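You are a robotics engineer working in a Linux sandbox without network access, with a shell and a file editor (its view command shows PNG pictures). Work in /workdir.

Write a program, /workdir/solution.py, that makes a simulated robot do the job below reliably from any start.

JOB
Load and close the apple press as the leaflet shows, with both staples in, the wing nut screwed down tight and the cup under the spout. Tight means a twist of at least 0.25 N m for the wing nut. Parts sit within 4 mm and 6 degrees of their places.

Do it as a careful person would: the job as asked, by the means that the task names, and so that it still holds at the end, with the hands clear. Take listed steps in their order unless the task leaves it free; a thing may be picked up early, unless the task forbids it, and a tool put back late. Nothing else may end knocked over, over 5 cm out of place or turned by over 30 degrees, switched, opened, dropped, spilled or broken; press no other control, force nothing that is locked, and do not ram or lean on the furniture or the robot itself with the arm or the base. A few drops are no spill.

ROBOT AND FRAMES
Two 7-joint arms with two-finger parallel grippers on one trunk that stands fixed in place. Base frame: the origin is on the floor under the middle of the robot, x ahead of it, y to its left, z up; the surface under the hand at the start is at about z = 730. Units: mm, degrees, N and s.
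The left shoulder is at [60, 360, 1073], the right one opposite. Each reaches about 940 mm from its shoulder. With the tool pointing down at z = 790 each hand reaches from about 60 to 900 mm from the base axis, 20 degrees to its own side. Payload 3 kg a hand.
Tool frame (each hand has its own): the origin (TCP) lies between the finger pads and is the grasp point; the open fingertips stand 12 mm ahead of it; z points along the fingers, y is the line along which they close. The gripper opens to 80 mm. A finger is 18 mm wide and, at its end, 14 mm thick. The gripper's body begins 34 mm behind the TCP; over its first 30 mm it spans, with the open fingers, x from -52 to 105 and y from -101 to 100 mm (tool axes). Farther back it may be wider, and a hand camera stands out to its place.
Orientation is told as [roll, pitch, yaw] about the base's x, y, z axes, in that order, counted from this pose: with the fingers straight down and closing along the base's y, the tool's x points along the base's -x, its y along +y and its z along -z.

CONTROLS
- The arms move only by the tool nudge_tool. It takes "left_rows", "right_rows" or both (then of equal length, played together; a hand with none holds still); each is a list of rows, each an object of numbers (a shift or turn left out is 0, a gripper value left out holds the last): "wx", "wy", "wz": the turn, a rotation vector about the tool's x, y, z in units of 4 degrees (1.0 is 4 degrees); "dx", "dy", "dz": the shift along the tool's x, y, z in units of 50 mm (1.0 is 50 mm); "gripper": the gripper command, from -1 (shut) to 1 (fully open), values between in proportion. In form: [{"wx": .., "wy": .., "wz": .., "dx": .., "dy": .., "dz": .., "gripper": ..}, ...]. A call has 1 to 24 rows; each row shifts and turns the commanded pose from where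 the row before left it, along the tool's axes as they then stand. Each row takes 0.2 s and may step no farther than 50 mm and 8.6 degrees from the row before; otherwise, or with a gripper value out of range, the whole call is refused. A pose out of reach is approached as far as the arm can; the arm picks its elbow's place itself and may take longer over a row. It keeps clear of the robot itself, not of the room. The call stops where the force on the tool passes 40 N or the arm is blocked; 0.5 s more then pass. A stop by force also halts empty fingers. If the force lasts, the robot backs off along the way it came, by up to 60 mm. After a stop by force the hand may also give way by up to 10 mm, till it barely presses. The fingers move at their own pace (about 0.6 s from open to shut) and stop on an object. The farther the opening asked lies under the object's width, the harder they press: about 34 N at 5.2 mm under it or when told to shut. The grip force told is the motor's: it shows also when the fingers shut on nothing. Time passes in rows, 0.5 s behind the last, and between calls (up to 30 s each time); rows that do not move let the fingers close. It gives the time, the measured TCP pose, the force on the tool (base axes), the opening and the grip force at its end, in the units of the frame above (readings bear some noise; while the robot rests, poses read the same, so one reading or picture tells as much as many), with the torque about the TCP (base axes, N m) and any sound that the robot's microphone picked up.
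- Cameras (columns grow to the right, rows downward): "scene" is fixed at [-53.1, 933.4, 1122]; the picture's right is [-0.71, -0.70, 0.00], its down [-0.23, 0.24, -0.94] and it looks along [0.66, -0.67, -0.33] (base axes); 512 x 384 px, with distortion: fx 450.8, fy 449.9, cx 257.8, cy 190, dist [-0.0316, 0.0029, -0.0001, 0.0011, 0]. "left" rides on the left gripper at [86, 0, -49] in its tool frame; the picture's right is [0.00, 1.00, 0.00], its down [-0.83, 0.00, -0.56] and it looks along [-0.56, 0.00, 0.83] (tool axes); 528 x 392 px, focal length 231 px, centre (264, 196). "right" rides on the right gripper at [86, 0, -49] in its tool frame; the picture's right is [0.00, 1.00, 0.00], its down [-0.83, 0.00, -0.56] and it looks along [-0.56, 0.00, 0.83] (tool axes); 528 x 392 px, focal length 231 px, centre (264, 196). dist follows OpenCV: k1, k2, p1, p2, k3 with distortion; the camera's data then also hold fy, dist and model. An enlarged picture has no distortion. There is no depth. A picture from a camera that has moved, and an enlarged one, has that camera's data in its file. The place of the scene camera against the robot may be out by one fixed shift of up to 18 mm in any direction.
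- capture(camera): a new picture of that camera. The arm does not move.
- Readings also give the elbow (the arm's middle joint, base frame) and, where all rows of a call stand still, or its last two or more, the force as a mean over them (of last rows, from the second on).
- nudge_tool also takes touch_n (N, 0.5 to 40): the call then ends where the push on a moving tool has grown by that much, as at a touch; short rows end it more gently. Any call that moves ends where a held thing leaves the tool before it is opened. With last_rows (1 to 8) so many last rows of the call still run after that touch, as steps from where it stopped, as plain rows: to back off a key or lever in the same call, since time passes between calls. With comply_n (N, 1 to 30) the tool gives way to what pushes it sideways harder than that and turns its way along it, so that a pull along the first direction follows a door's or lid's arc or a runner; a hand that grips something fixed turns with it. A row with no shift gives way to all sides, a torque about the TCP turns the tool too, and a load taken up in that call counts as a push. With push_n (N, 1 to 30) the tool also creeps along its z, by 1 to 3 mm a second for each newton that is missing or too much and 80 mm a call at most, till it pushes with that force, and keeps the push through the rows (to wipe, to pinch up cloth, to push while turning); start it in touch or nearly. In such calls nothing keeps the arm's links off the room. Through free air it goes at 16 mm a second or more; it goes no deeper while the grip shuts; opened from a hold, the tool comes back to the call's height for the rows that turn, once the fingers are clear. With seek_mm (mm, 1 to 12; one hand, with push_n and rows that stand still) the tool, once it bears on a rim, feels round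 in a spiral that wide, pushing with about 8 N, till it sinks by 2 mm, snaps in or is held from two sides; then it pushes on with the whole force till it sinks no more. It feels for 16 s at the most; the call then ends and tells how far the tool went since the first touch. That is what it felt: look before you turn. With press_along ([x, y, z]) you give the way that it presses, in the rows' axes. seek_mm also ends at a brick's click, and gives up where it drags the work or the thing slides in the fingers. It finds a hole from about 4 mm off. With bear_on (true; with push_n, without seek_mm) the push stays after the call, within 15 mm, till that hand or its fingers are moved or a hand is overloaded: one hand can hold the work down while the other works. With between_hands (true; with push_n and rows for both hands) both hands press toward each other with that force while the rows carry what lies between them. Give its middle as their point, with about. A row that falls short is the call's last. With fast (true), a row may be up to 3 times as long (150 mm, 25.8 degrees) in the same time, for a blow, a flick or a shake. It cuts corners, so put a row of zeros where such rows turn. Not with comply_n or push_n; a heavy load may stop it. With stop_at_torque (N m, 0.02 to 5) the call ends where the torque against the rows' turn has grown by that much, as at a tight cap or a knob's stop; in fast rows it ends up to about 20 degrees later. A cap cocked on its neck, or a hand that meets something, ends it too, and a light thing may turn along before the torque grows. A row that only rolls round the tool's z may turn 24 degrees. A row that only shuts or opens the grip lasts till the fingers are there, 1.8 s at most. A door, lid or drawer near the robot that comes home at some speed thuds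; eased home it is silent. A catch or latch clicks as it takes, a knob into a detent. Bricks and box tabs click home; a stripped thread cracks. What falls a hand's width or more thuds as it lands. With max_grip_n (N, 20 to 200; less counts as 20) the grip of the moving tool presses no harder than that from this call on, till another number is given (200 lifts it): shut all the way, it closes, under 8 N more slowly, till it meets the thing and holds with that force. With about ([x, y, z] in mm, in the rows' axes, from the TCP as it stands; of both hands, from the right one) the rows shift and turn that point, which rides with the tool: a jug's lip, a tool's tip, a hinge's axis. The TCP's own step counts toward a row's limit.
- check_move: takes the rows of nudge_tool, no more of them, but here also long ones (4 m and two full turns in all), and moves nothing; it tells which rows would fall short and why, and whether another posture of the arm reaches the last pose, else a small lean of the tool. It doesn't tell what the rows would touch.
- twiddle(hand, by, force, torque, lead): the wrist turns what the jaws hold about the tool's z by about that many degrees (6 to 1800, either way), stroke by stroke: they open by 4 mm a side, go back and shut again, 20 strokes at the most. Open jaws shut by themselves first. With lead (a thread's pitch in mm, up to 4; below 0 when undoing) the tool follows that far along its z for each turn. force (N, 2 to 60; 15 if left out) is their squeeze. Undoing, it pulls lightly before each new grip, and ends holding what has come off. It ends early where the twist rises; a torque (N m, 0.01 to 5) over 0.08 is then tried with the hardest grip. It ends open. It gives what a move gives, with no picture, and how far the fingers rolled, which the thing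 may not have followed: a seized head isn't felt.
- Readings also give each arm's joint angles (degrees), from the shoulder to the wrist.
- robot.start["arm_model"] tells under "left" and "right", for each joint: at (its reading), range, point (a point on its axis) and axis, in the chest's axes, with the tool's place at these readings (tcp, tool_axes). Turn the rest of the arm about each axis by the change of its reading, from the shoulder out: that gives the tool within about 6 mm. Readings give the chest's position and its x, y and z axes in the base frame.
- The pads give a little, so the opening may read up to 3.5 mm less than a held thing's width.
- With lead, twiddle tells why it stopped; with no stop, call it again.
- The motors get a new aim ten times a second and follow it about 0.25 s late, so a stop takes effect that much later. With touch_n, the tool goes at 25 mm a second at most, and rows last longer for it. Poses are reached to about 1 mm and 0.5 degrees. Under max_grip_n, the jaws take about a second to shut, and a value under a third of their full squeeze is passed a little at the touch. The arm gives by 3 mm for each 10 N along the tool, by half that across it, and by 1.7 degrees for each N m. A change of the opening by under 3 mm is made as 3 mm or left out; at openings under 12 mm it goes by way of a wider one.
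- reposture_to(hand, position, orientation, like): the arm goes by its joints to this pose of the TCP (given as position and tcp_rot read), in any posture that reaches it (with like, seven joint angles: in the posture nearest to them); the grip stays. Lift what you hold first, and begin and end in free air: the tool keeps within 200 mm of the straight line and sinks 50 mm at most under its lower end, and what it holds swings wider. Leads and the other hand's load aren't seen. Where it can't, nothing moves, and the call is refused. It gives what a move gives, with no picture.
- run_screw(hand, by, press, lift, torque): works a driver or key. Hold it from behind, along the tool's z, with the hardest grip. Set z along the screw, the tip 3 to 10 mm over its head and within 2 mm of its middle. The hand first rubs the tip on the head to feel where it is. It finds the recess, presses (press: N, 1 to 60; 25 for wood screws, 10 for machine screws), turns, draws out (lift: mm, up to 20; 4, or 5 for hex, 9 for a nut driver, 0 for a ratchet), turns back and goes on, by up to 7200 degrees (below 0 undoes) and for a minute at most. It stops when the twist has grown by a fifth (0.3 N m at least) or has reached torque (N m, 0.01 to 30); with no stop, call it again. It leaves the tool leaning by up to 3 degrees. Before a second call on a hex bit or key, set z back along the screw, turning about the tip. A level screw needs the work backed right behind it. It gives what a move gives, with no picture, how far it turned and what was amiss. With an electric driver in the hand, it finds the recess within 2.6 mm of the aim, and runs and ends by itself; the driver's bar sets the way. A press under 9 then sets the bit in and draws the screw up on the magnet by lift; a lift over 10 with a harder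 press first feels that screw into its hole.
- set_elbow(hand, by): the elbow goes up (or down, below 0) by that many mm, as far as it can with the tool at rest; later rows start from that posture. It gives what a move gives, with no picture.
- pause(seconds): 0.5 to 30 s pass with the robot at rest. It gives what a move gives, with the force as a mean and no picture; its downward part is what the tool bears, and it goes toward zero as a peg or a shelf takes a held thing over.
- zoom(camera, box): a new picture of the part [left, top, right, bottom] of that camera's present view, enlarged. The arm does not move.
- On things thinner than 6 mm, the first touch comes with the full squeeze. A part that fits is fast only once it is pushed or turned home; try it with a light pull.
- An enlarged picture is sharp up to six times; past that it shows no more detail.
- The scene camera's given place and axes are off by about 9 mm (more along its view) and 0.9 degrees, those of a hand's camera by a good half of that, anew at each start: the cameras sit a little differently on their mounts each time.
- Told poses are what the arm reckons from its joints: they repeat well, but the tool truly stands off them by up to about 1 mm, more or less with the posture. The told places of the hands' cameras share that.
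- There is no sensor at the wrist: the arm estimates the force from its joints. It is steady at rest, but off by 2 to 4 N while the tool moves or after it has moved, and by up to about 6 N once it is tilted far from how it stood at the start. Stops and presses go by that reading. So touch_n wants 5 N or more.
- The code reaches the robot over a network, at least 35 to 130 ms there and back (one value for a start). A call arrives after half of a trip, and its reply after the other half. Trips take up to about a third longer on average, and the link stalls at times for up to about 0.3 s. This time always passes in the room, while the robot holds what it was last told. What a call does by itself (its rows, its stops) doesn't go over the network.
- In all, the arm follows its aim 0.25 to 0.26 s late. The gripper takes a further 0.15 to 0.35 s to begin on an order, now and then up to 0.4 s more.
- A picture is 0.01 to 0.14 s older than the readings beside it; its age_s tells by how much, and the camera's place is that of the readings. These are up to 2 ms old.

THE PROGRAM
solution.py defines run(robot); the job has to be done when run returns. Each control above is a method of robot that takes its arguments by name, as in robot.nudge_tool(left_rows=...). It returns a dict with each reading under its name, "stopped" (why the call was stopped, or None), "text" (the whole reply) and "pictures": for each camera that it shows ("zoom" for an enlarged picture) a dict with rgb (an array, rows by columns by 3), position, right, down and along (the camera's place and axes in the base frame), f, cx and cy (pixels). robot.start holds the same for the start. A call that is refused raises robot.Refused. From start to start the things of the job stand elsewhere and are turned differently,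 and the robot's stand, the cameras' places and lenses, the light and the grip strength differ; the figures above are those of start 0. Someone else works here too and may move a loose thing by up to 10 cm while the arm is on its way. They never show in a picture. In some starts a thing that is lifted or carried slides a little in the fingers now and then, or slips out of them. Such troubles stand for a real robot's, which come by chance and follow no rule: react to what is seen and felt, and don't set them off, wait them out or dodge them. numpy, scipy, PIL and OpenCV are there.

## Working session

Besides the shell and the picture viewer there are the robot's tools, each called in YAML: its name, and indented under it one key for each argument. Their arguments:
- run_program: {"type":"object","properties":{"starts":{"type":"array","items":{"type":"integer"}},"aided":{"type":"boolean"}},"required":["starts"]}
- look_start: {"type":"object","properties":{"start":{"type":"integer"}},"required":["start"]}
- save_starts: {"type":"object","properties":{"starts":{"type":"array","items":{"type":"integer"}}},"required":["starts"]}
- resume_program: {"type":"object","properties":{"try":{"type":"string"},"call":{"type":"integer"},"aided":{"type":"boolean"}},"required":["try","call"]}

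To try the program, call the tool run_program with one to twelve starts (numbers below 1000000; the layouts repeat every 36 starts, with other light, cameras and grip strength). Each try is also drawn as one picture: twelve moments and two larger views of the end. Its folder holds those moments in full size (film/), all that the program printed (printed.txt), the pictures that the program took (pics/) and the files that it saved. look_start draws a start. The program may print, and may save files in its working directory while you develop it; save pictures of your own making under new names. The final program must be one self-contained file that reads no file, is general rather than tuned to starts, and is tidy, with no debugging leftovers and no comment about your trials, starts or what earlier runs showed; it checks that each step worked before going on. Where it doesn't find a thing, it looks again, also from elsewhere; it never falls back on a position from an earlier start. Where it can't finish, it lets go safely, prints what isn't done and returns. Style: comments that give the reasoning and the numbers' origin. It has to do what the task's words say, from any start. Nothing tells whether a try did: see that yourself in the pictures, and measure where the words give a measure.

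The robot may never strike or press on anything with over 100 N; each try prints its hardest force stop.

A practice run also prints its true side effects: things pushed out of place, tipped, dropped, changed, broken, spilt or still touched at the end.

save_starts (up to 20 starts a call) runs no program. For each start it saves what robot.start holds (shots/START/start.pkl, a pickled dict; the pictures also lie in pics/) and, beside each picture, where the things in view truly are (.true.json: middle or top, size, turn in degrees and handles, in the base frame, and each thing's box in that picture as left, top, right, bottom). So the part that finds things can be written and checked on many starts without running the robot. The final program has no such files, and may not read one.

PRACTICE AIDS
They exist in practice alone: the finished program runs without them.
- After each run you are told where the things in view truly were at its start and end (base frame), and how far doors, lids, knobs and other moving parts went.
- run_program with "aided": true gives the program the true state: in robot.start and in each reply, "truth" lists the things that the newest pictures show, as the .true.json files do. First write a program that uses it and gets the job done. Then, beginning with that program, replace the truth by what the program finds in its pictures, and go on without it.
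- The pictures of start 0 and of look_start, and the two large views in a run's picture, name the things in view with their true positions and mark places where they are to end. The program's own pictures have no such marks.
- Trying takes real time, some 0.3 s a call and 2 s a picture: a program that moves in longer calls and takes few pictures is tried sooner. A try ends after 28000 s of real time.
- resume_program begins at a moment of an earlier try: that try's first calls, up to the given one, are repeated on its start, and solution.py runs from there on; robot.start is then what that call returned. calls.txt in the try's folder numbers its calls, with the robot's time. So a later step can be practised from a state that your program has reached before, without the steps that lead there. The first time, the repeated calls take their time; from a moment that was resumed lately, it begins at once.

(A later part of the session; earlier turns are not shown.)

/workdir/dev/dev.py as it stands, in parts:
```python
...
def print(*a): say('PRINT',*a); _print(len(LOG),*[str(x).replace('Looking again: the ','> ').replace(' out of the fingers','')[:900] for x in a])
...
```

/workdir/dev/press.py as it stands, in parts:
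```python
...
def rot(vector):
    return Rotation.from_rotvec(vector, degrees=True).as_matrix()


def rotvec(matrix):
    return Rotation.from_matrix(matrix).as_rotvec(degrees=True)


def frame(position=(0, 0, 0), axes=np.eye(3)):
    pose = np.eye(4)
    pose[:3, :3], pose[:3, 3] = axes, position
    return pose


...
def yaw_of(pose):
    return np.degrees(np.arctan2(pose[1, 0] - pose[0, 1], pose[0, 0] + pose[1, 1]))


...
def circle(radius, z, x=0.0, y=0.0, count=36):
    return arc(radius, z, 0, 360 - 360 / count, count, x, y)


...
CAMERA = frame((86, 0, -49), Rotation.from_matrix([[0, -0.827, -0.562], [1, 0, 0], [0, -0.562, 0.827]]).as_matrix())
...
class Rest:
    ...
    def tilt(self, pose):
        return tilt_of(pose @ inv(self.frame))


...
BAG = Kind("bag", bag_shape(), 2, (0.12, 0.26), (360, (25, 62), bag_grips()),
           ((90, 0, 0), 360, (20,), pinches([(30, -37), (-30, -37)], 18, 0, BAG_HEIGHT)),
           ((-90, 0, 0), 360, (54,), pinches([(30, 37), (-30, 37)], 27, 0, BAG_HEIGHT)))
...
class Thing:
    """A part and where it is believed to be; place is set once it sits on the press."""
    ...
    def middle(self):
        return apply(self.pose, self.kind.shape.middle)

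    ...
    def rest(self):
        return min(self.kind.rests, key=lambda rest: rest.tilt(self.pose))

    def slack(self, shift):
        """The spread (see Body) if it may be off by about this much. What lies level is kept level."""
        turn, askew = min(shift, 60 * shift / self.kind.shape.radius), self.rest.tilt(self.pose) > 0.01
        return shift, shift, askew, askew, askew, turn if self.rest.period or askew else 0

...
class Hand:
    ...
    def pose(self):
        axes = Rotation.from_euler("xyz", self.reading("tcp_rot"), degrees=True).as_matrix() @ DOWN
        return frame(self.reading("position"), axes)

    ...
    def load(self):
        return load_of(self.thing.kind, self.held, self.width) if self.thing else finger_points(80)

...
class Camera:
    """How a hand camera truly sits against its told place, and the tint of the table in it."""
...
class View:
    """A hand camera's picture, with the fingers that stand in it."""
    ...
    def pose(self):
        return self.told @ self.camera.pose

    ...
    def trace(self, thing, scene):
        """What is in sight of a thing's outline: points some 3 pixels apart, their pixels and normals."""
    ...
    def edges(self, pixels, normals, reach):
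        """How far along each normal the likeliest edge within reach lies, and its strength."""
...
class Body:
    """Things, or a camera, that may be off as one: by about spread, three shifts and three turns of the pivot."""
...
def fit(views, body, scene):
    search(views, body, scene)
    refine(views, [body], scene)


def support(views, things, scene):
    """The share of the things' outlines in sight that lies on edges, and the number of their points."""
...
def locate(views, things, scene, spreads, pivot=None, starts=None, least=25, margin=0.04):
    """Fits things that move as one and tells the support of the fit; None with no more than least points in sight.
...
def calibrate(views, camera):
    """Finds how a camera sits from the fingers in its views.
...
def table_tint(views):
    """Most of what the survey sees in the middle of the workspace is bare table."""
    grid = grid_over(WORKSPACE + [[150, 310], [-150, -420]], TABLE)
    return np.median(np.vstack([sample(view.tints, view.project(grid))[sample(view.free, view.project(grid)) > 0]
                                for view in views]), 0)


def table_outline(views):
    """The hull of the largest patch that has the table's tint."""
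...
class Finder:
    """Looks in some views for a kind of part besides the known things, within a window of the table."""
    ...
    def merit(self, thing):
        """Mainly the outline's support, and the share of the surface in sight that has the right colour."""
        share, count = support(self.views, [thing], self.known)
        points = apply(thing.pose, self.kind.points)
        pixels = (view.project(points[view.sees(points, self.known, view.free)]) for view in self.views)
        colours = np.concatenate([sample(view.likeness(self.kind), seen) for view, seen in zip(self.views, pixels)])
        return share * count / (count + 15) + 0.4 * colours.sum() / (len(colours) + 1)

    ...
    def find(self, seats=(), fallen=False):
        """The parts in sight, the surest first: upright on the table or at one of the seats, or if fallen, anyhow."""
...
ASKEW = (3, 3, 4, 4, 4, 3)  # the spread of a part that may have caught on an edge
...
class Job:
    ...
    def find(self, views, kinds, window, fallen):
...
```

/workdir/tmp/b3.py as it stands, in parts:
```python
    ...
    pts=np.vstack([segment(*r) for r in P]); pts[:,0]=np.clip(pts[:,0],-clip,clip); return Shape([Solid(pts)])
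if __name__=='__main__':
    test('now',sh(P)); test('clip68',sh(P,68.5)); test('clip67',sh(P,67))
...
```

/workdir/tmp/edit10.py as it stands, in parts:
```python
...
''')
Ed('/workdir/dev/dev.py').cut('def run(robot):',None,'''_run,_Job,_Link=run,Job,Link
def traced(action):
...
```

View /workdir/tmp/a.png

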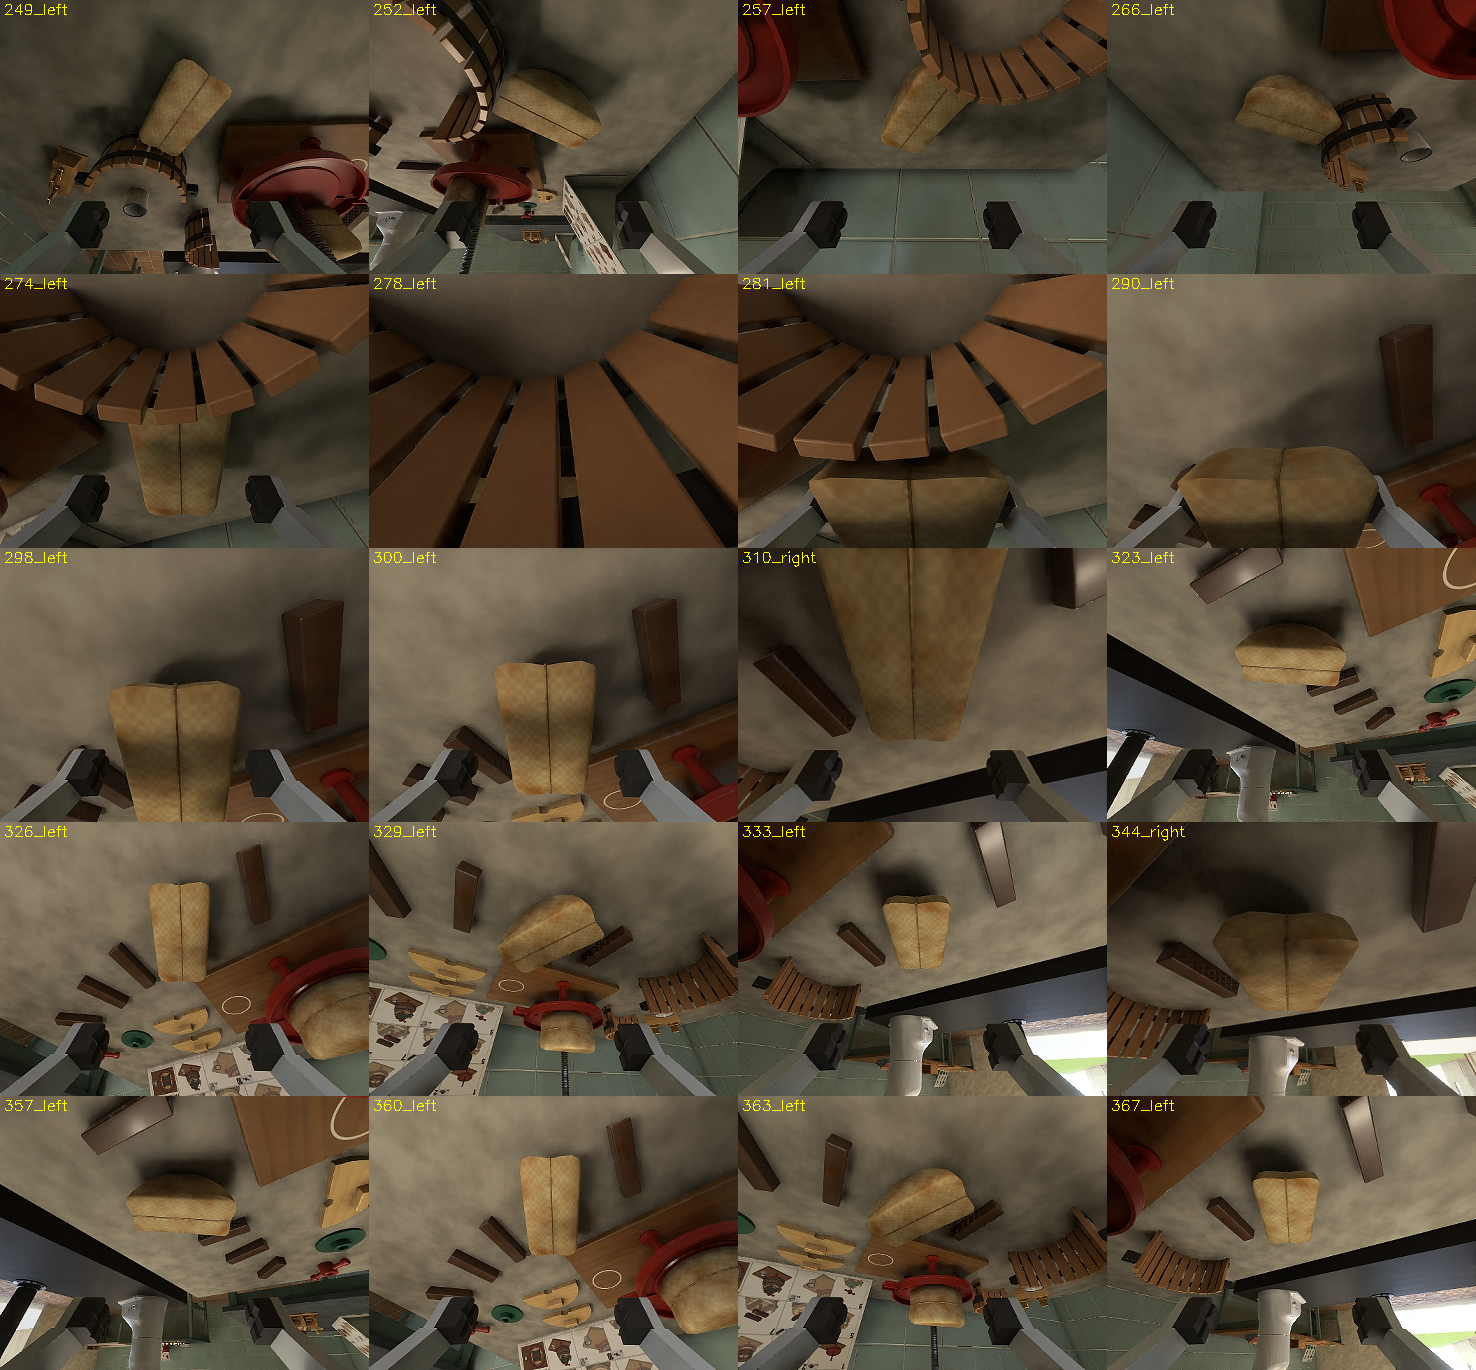

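run_program:
  starts: [321]
  aided: true

```text
start 321: the program ran to its end; ended at 1368 s after 886 calls; force stops 0; side effects: none; picture: runs/044_start321/film.png
truly, at the start (base frame, mm): press stand middle [674.0, 182.0, 854.0], turned -88.0 degrees; basket half middle [425.0, 366.0, 774.0], turned 13.0 degrees; pomace bag middle [914.0, 257.0, 767.0], turned 33.0 degrees; press board middle [694.0, -63.0, 744.0], turned -92.0 degrees; basket staple middle [686.0, 646.0, 764.0], turned -121.0 degrees; press block middle [464.0, 181.0, 741.0], turned -96.0 degrees; press block middle [548.0, -275.0, 741.0], turned 142.0 degrees; basket half middle [744.0, 473.0, 774.0], turned -90.0 degrees; pomace bag middle [882.0, 682.0, 767.0], turned 167.0 degrees; press board middle [797.0, -72.0, 744.0], turned -90.0 degrees; basket staple middle [633.0, 678.0, 764.0], turned -121.0 degrees; press block middle [488.0, -52.0, 741.0], turned -88.0 degrees; press block middle [509.0, -151.0, 741.0], turned 109.0 degrees; thrust plate middle [698.0, -222.0, 740.0], turned -101.0 degrees; juice cup middle [572.0, 522.0, 752.0], turned 103.0 degrees; wing nut middle [684.0, -348.0, 745.0], turned -127.0 degrees
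truly, at the end (base frame, mm): press stand middle [674.0, 182.0, 854.0], turned -88.0 degrees; basket half middle [628.0, 220.0, 850.0], turned 92.0 degrees; pomace bag middle [716.0, 224.0, 847.0], turned -88.0 degrees; press board middle [711.0, 223.0, 898.0], turned -88.0 degrees; basket staple middle [669.0, 317.0, 880.0], turned -88.0 degrees; press block middle [642.0, 222.0, 929.0], turned -178.0 degrees; press block middle [703.0, 224.0, 929.0], turned -178.0 degrees; basket half middle [716.0, 224.0, 850.0], turned -88.0 degrees; pomace bag middle [627.0, 220.0, 847.0], turned 92.0 degrees; press board middle [635.0, 220.0, 898.0], turned 92.0 degrees; basket staple middle [676.0, 127.0, 880.0], turned -88.0 degrees; press block middle [669.0, 262.0, 907.0], turned -88.0 degrees; press block middle [673.0, 182.0, 907.0], turned 92.0 degrees; thrust plate middle [672.0, 222.0, 950.0], turned -99.0 degrees; juice cup middle [678.0, 76.0, 770.0], turned 135.0 degrees; wing nut middle [672.0, 222.0, 975.0], turned -164.0 degrees
118 > bag is no longer where it was.
886 The press is loaded and closed, the wing nut is tight and the cup is under the spout.
```

```bash
cd /workdir && export OMP_NUM_THREADS=1 OPENBLAS_NUM_THREADS=1; cat runs/043_start321/pics/310_right.json; cat > tmp/r321.py <<'EOF'
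import sys,json,glob; sys.path.insert(0,'/workdir/dev')
from press import *
R='/workdir/runs/043_start321/pics/'
cams={'left':Camera(),'right':Camera()}
def view(n,opening=80):
    f=glob.glob(R+f'{n:03d}_*.png')[0]; j=json.load(open(f[:-4]+'.json')); name=f[:-4].split('_')[-1]
    p=dict(j); p['rgb']=cv2.imread(f)[...,::-1].copy()
    axes=np.array([p['right'],p['down'],p['along']]).T
    told=frame(p['position'],Rotation.from_matrix(axes).as_matrix())
    v=View(p,cams[name],told@inv(CAMERA),opening); v.rgb=p['rgb']; return v
sv={'right':[view(n) for n in (11,14,19,24,29)],'left':[view(n) for n in (39,43,46,51,56)]}
for k in cams: calibrate(sv[k],cams[k]); cams[k].tint=table_tint(sv[k])
table=table_outline(sv['left']+sv['right'])
wide=[view(n) for n in (323,326,329,333)]
win=np.array([464,65])+np.array([[-210],[210]])
bags=Finder(wide,BAG,[],table,win).find([],True); bag=min(bags,key=lambda b:norm(b.middle()[:2]-[464,65]))
print([(np.round(b.middle(),1),BAG.rests.index(b.rest),round(b.rest.tilt(b.pose),1),round(support(wide,[b],[])[0],2)) for b in bags])
def drawn(v,t):
    im=v.rgb[...,::-1].copy(); im=np.uint8(np.clip(im*1.6,0,255)); _,px,nm=v.trace(t,[]); o,w=v.edges(px,nm,2.0)
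    for p,s in zip(px,w*np.exp(-(o/1.5)**2)): cv2.circle(im,(int(p[0]),int(p[1])),1,(0,255,0) if s>.4 else (0,0,255),-1)
    return im
if __name__=='__main__':
    ims=[]
    for n in (310,344,378,412,446,480):
        v=view(n); t=Thing(BAG,bag.pose); s=locate([v],[t],[],[t.slack(3)],margin=0.08)
        print(n,round(s,2),support([v],[t],[])[1],np.round(t.middle()-bag.middle(),1),'dist',round(norm(v.pose[:3,3]-t.middle())),'merit',round(Finder([v],BAG,[],table,win).merit(t),2)); ims.append(drawn(v,t))
    cv2.imwrite('/workdir/tmp/a.png',np.vstack([np.hstack(ims[:3]),np.hstack(ims[3:])]))
EOF
python3 tmp/r321.py
```

```text
{"position": [509.0, 38.5, 878.0], "right": [-0.4747, -0.8802, -0.0022], "down": [-0.7296, 0.392, 0.5605], "along": [-0.4924, 0.2677, -0.8282], "f": 230.7, "cx": 264.0, "cy": 196.0, "age_s": 0.026}[(array([460.5,  65.6, 758.8]), 2, np.float64(0.0), np.float64(0.49))]
310 0.42 198 [0.5 0.9 0. ] dist 120 merit 0.75
344 0.26 237 [1.4 0.5 0. ] dist 147 merit 0.58
378 0.42 199 [1.  0.7 0. ] dist 120 merit 0.75
412 0.43 253 [ 3.1 -0.8  0. ] dist 136 merit 0.77
446 0.25 242 [1.5 0.5 0. ] dist 144 merit 0.57
480 0.27 239 [1.1 0.3 0. ] dist 146 merit 0.58
```

View /workdir/tmp/a.png

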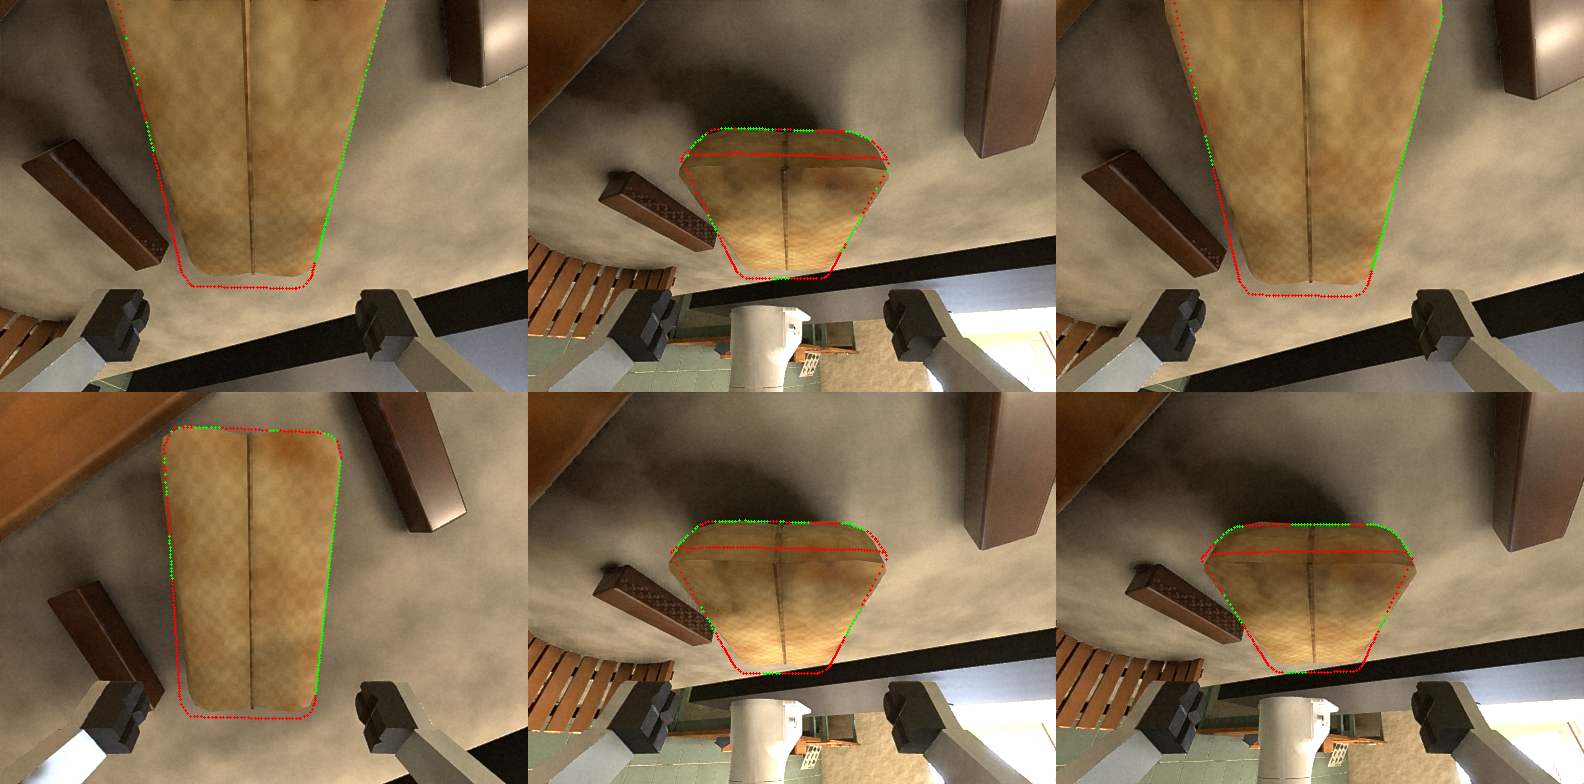

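```bash
cd /workdir && export OMP_NUM_THREADS=1 OPENBLAS_NUM_THREADS=1 && cat > tmp/r321b.py <<'EOF'
import sys; sys.path.insert(0,'/workdir/tmp')
from r321 import *
close=[view(n) for n in (310,344,378,412,446,480)]
def d(t): 
    l=t.pose@inv(t.rest.centred); r=rotvec(rot([0,0,-yaw_of(l)])@l[:3,:3]); return np.round(t.middle(),1),'tilt',np.round(r,1),'yaw',round(yaw_of(l),1)
for name,vs in (('wide',wide),('close',close),('all',wide+close)):
    t=Thing(BAG,bag.pose)
    for sp in ((5,5,6,14,14,8),(3,3,3,5,5,4)): fit(vs,Body([t],sp),[])
    print(name,*d(t),[round(support([v],[t],[])[0],2) for v in wide+close])
for v in close:
    a=Thing(BAG,bag.pose); s=locate([v],[a],[],[ASKEW]); print(round(s,2),*d(a))
cv2.imwrite('/workdir/tmp/a.png',np.vstack([np.hstack([drawn(v,t) for v in close[:2]+[close[3]]]),np.hstack([drawn(v,t) for v in wide[:3]])]))
EOF
python3 tmp/r321b.py
```

```text
[(array([460.5,  65.6, 758.8]), 2, np.float64(0.0), np.float64(0.49))]
wide [463.7  64.  759.1] tilt [-0.1  5.4  0. ] yaw 151.3 [np.float64(0.88), np.float64(0.66), np.float64(0.78), np.float64(0.79), np.float64(0.22), np.float64(0.24), np.float64(0.16), np.float64(0.35), np.float64(0.21), np.float64(0.21)]
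close [463.8  64.2 757.2] tilt [-0.1  5.2  0. ] yaw 151.0 [np.float64(0.46), np.float64(0.63), np.float64(0.56), np.float64(0.56), np.float64(0.9), np.float64(0.6), np.float64(0.87), np.float64(0.75), np.float64(0.6), np.float64(0.59)]
all [463.8  64.3 757.3] tilt [-0.4  5.2 -0. ] yaw 151.0 [np.float64(0.46), np.float64(0.65), np.float64(0.58), np.float64(0.57), np.float64(0.9), np.float64(0.59), np.float64(0.85), np.float64(0.74), np.float64(0.59), np.float64(0.59)]
0.89 [462.8  64.6 757.2] tilt [0.6 5.3 0. ] yaw 151.0
0.67 [463.8  64.5 757.5] tilt [0.9 5.  0. ] yaw 151.1
0.89 [462.3  64.9 756.9] tilt [0.4 5.4 0. ] yaw 151.0
0.75 [463.9  64.2 757.2] tilt [-0.2  5.2 -0. ] yaw 151.0
0.66 [463.9  64.7 757.4] tilt [ 0.7  5.  -0. ] yaw 151.1
0.64 [464.   64.6 757.3] tilt [0.7 5.  0. ] yaw 151.0
```

View /workdir/tmp/a.png

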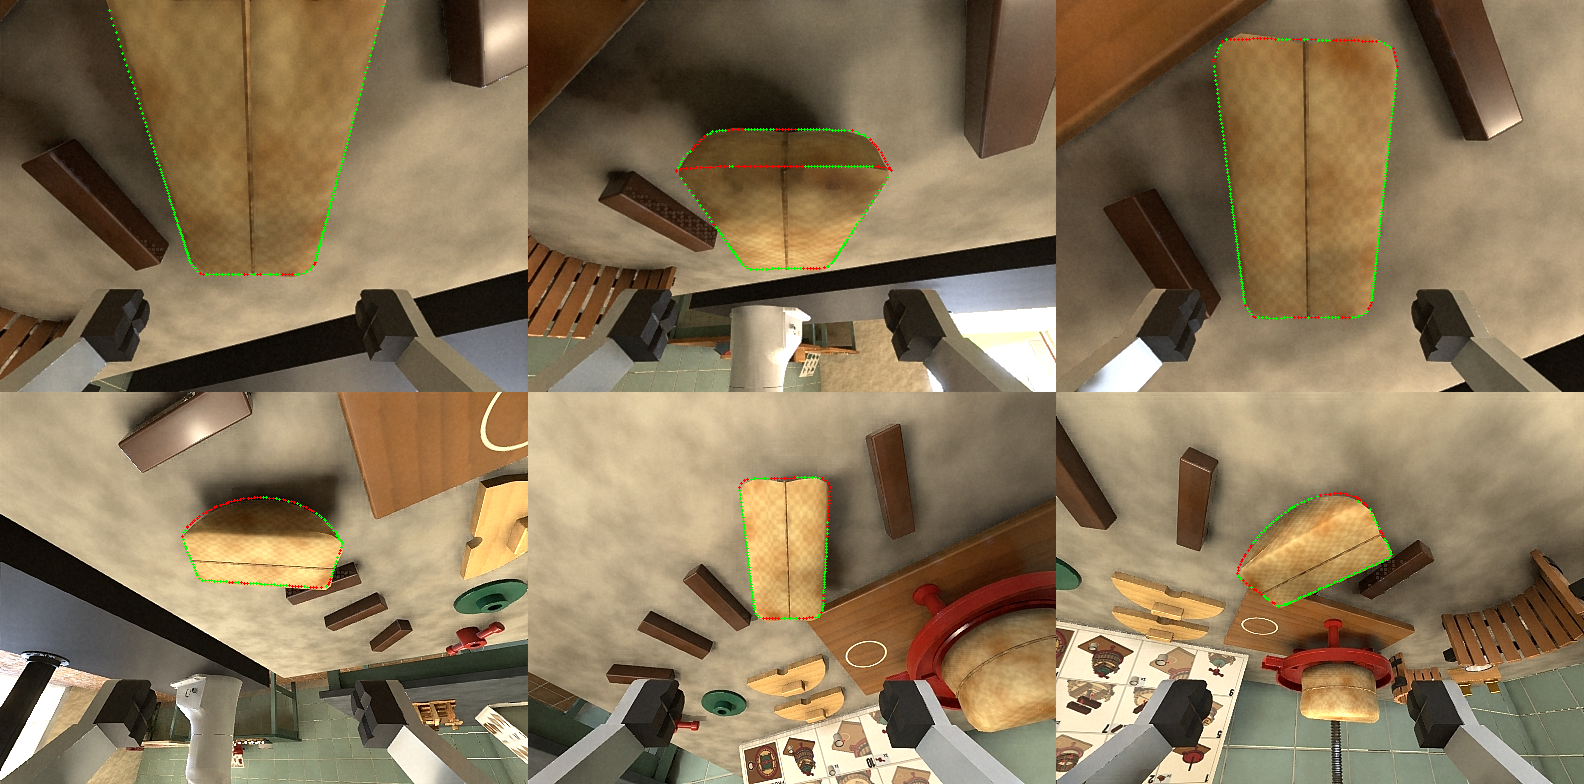

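```bash
cd /workdir; ls; ls dev dev/src tmp | head -120; wc -l dev/src/*.py; cat dev/build.sh
```

```text
__pycache__
dev
pics
runs
shots
solution.py
start0
tmp
dev:
am.py
build.sh
cfg.py
cfg2.py
cfg3.py
dev.py
e1.py
exp.py
exp_hand.py
geo.py
lay.py
lib0.py
logs.py
meas.py
phys.py
press.py
shapefit.py
solution_v8.py
src
src_v1
src_v2
src_v3
src_v4
src_v5
src_v6
src_v7
src_v8
sv.py
x.py
x2.py
x_scoop.py

dev/src:
10_geometry.py
20_parts.py
30_planning.py
40_hands.py
50_vision.py
60_job.py

tmp:
a.png
acc.py
after1.txt
after2.txt
au.py
b.png
b1.py
b2.py
b3.py
b4.py
b5.py
b6.py
bagviews.pkl
before1.txt
before2.txt
c1.py
c2.py
c3.py
c4.py
c5.py
cl.py
col.py
cs.py
e1.py
e2.py
e3.py
e4.py
ea.py
ea1.txt
ea2.txt
eb.py
ed.py
edit10.py
edit9.py
end.py
f1.py
f1a.txt
f1b.txt
f2.py
g0.txt
g1.txt
g9.py
gen.py
h0.py
h1.py
h1_0.pkl
h1_1.pkl
h2.py
h3.py
h4.py
h5.py
h6.py
h7.py
layouts.pkl
m0.png
m1.py
m12.png
m2.py
mem.txt
mo.py
mont.py
o0.txt
o1
o1.txt
o2
o2.txt
p1.py
p2.py
p3.py
p4.py
p5.py
pa.txt
pb.txt
q.py
q2.py
q3.py
q4.py
q5.py
   219 dev/src/10_geometry.py
   363 dev/src/20_parts.py
   603 dev/src/30_planning.py
   173 dev/src/40_hands.py
   449 dev/src/50_vision.py
   631 dev/src/60_job.py
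  2438 total
#!/bin/bash
cd /workdir; cat dev/src/*.py > dev/press.py; cat dev/press.py "$@" > solution.py; python3 -m py_compile solution.py
```

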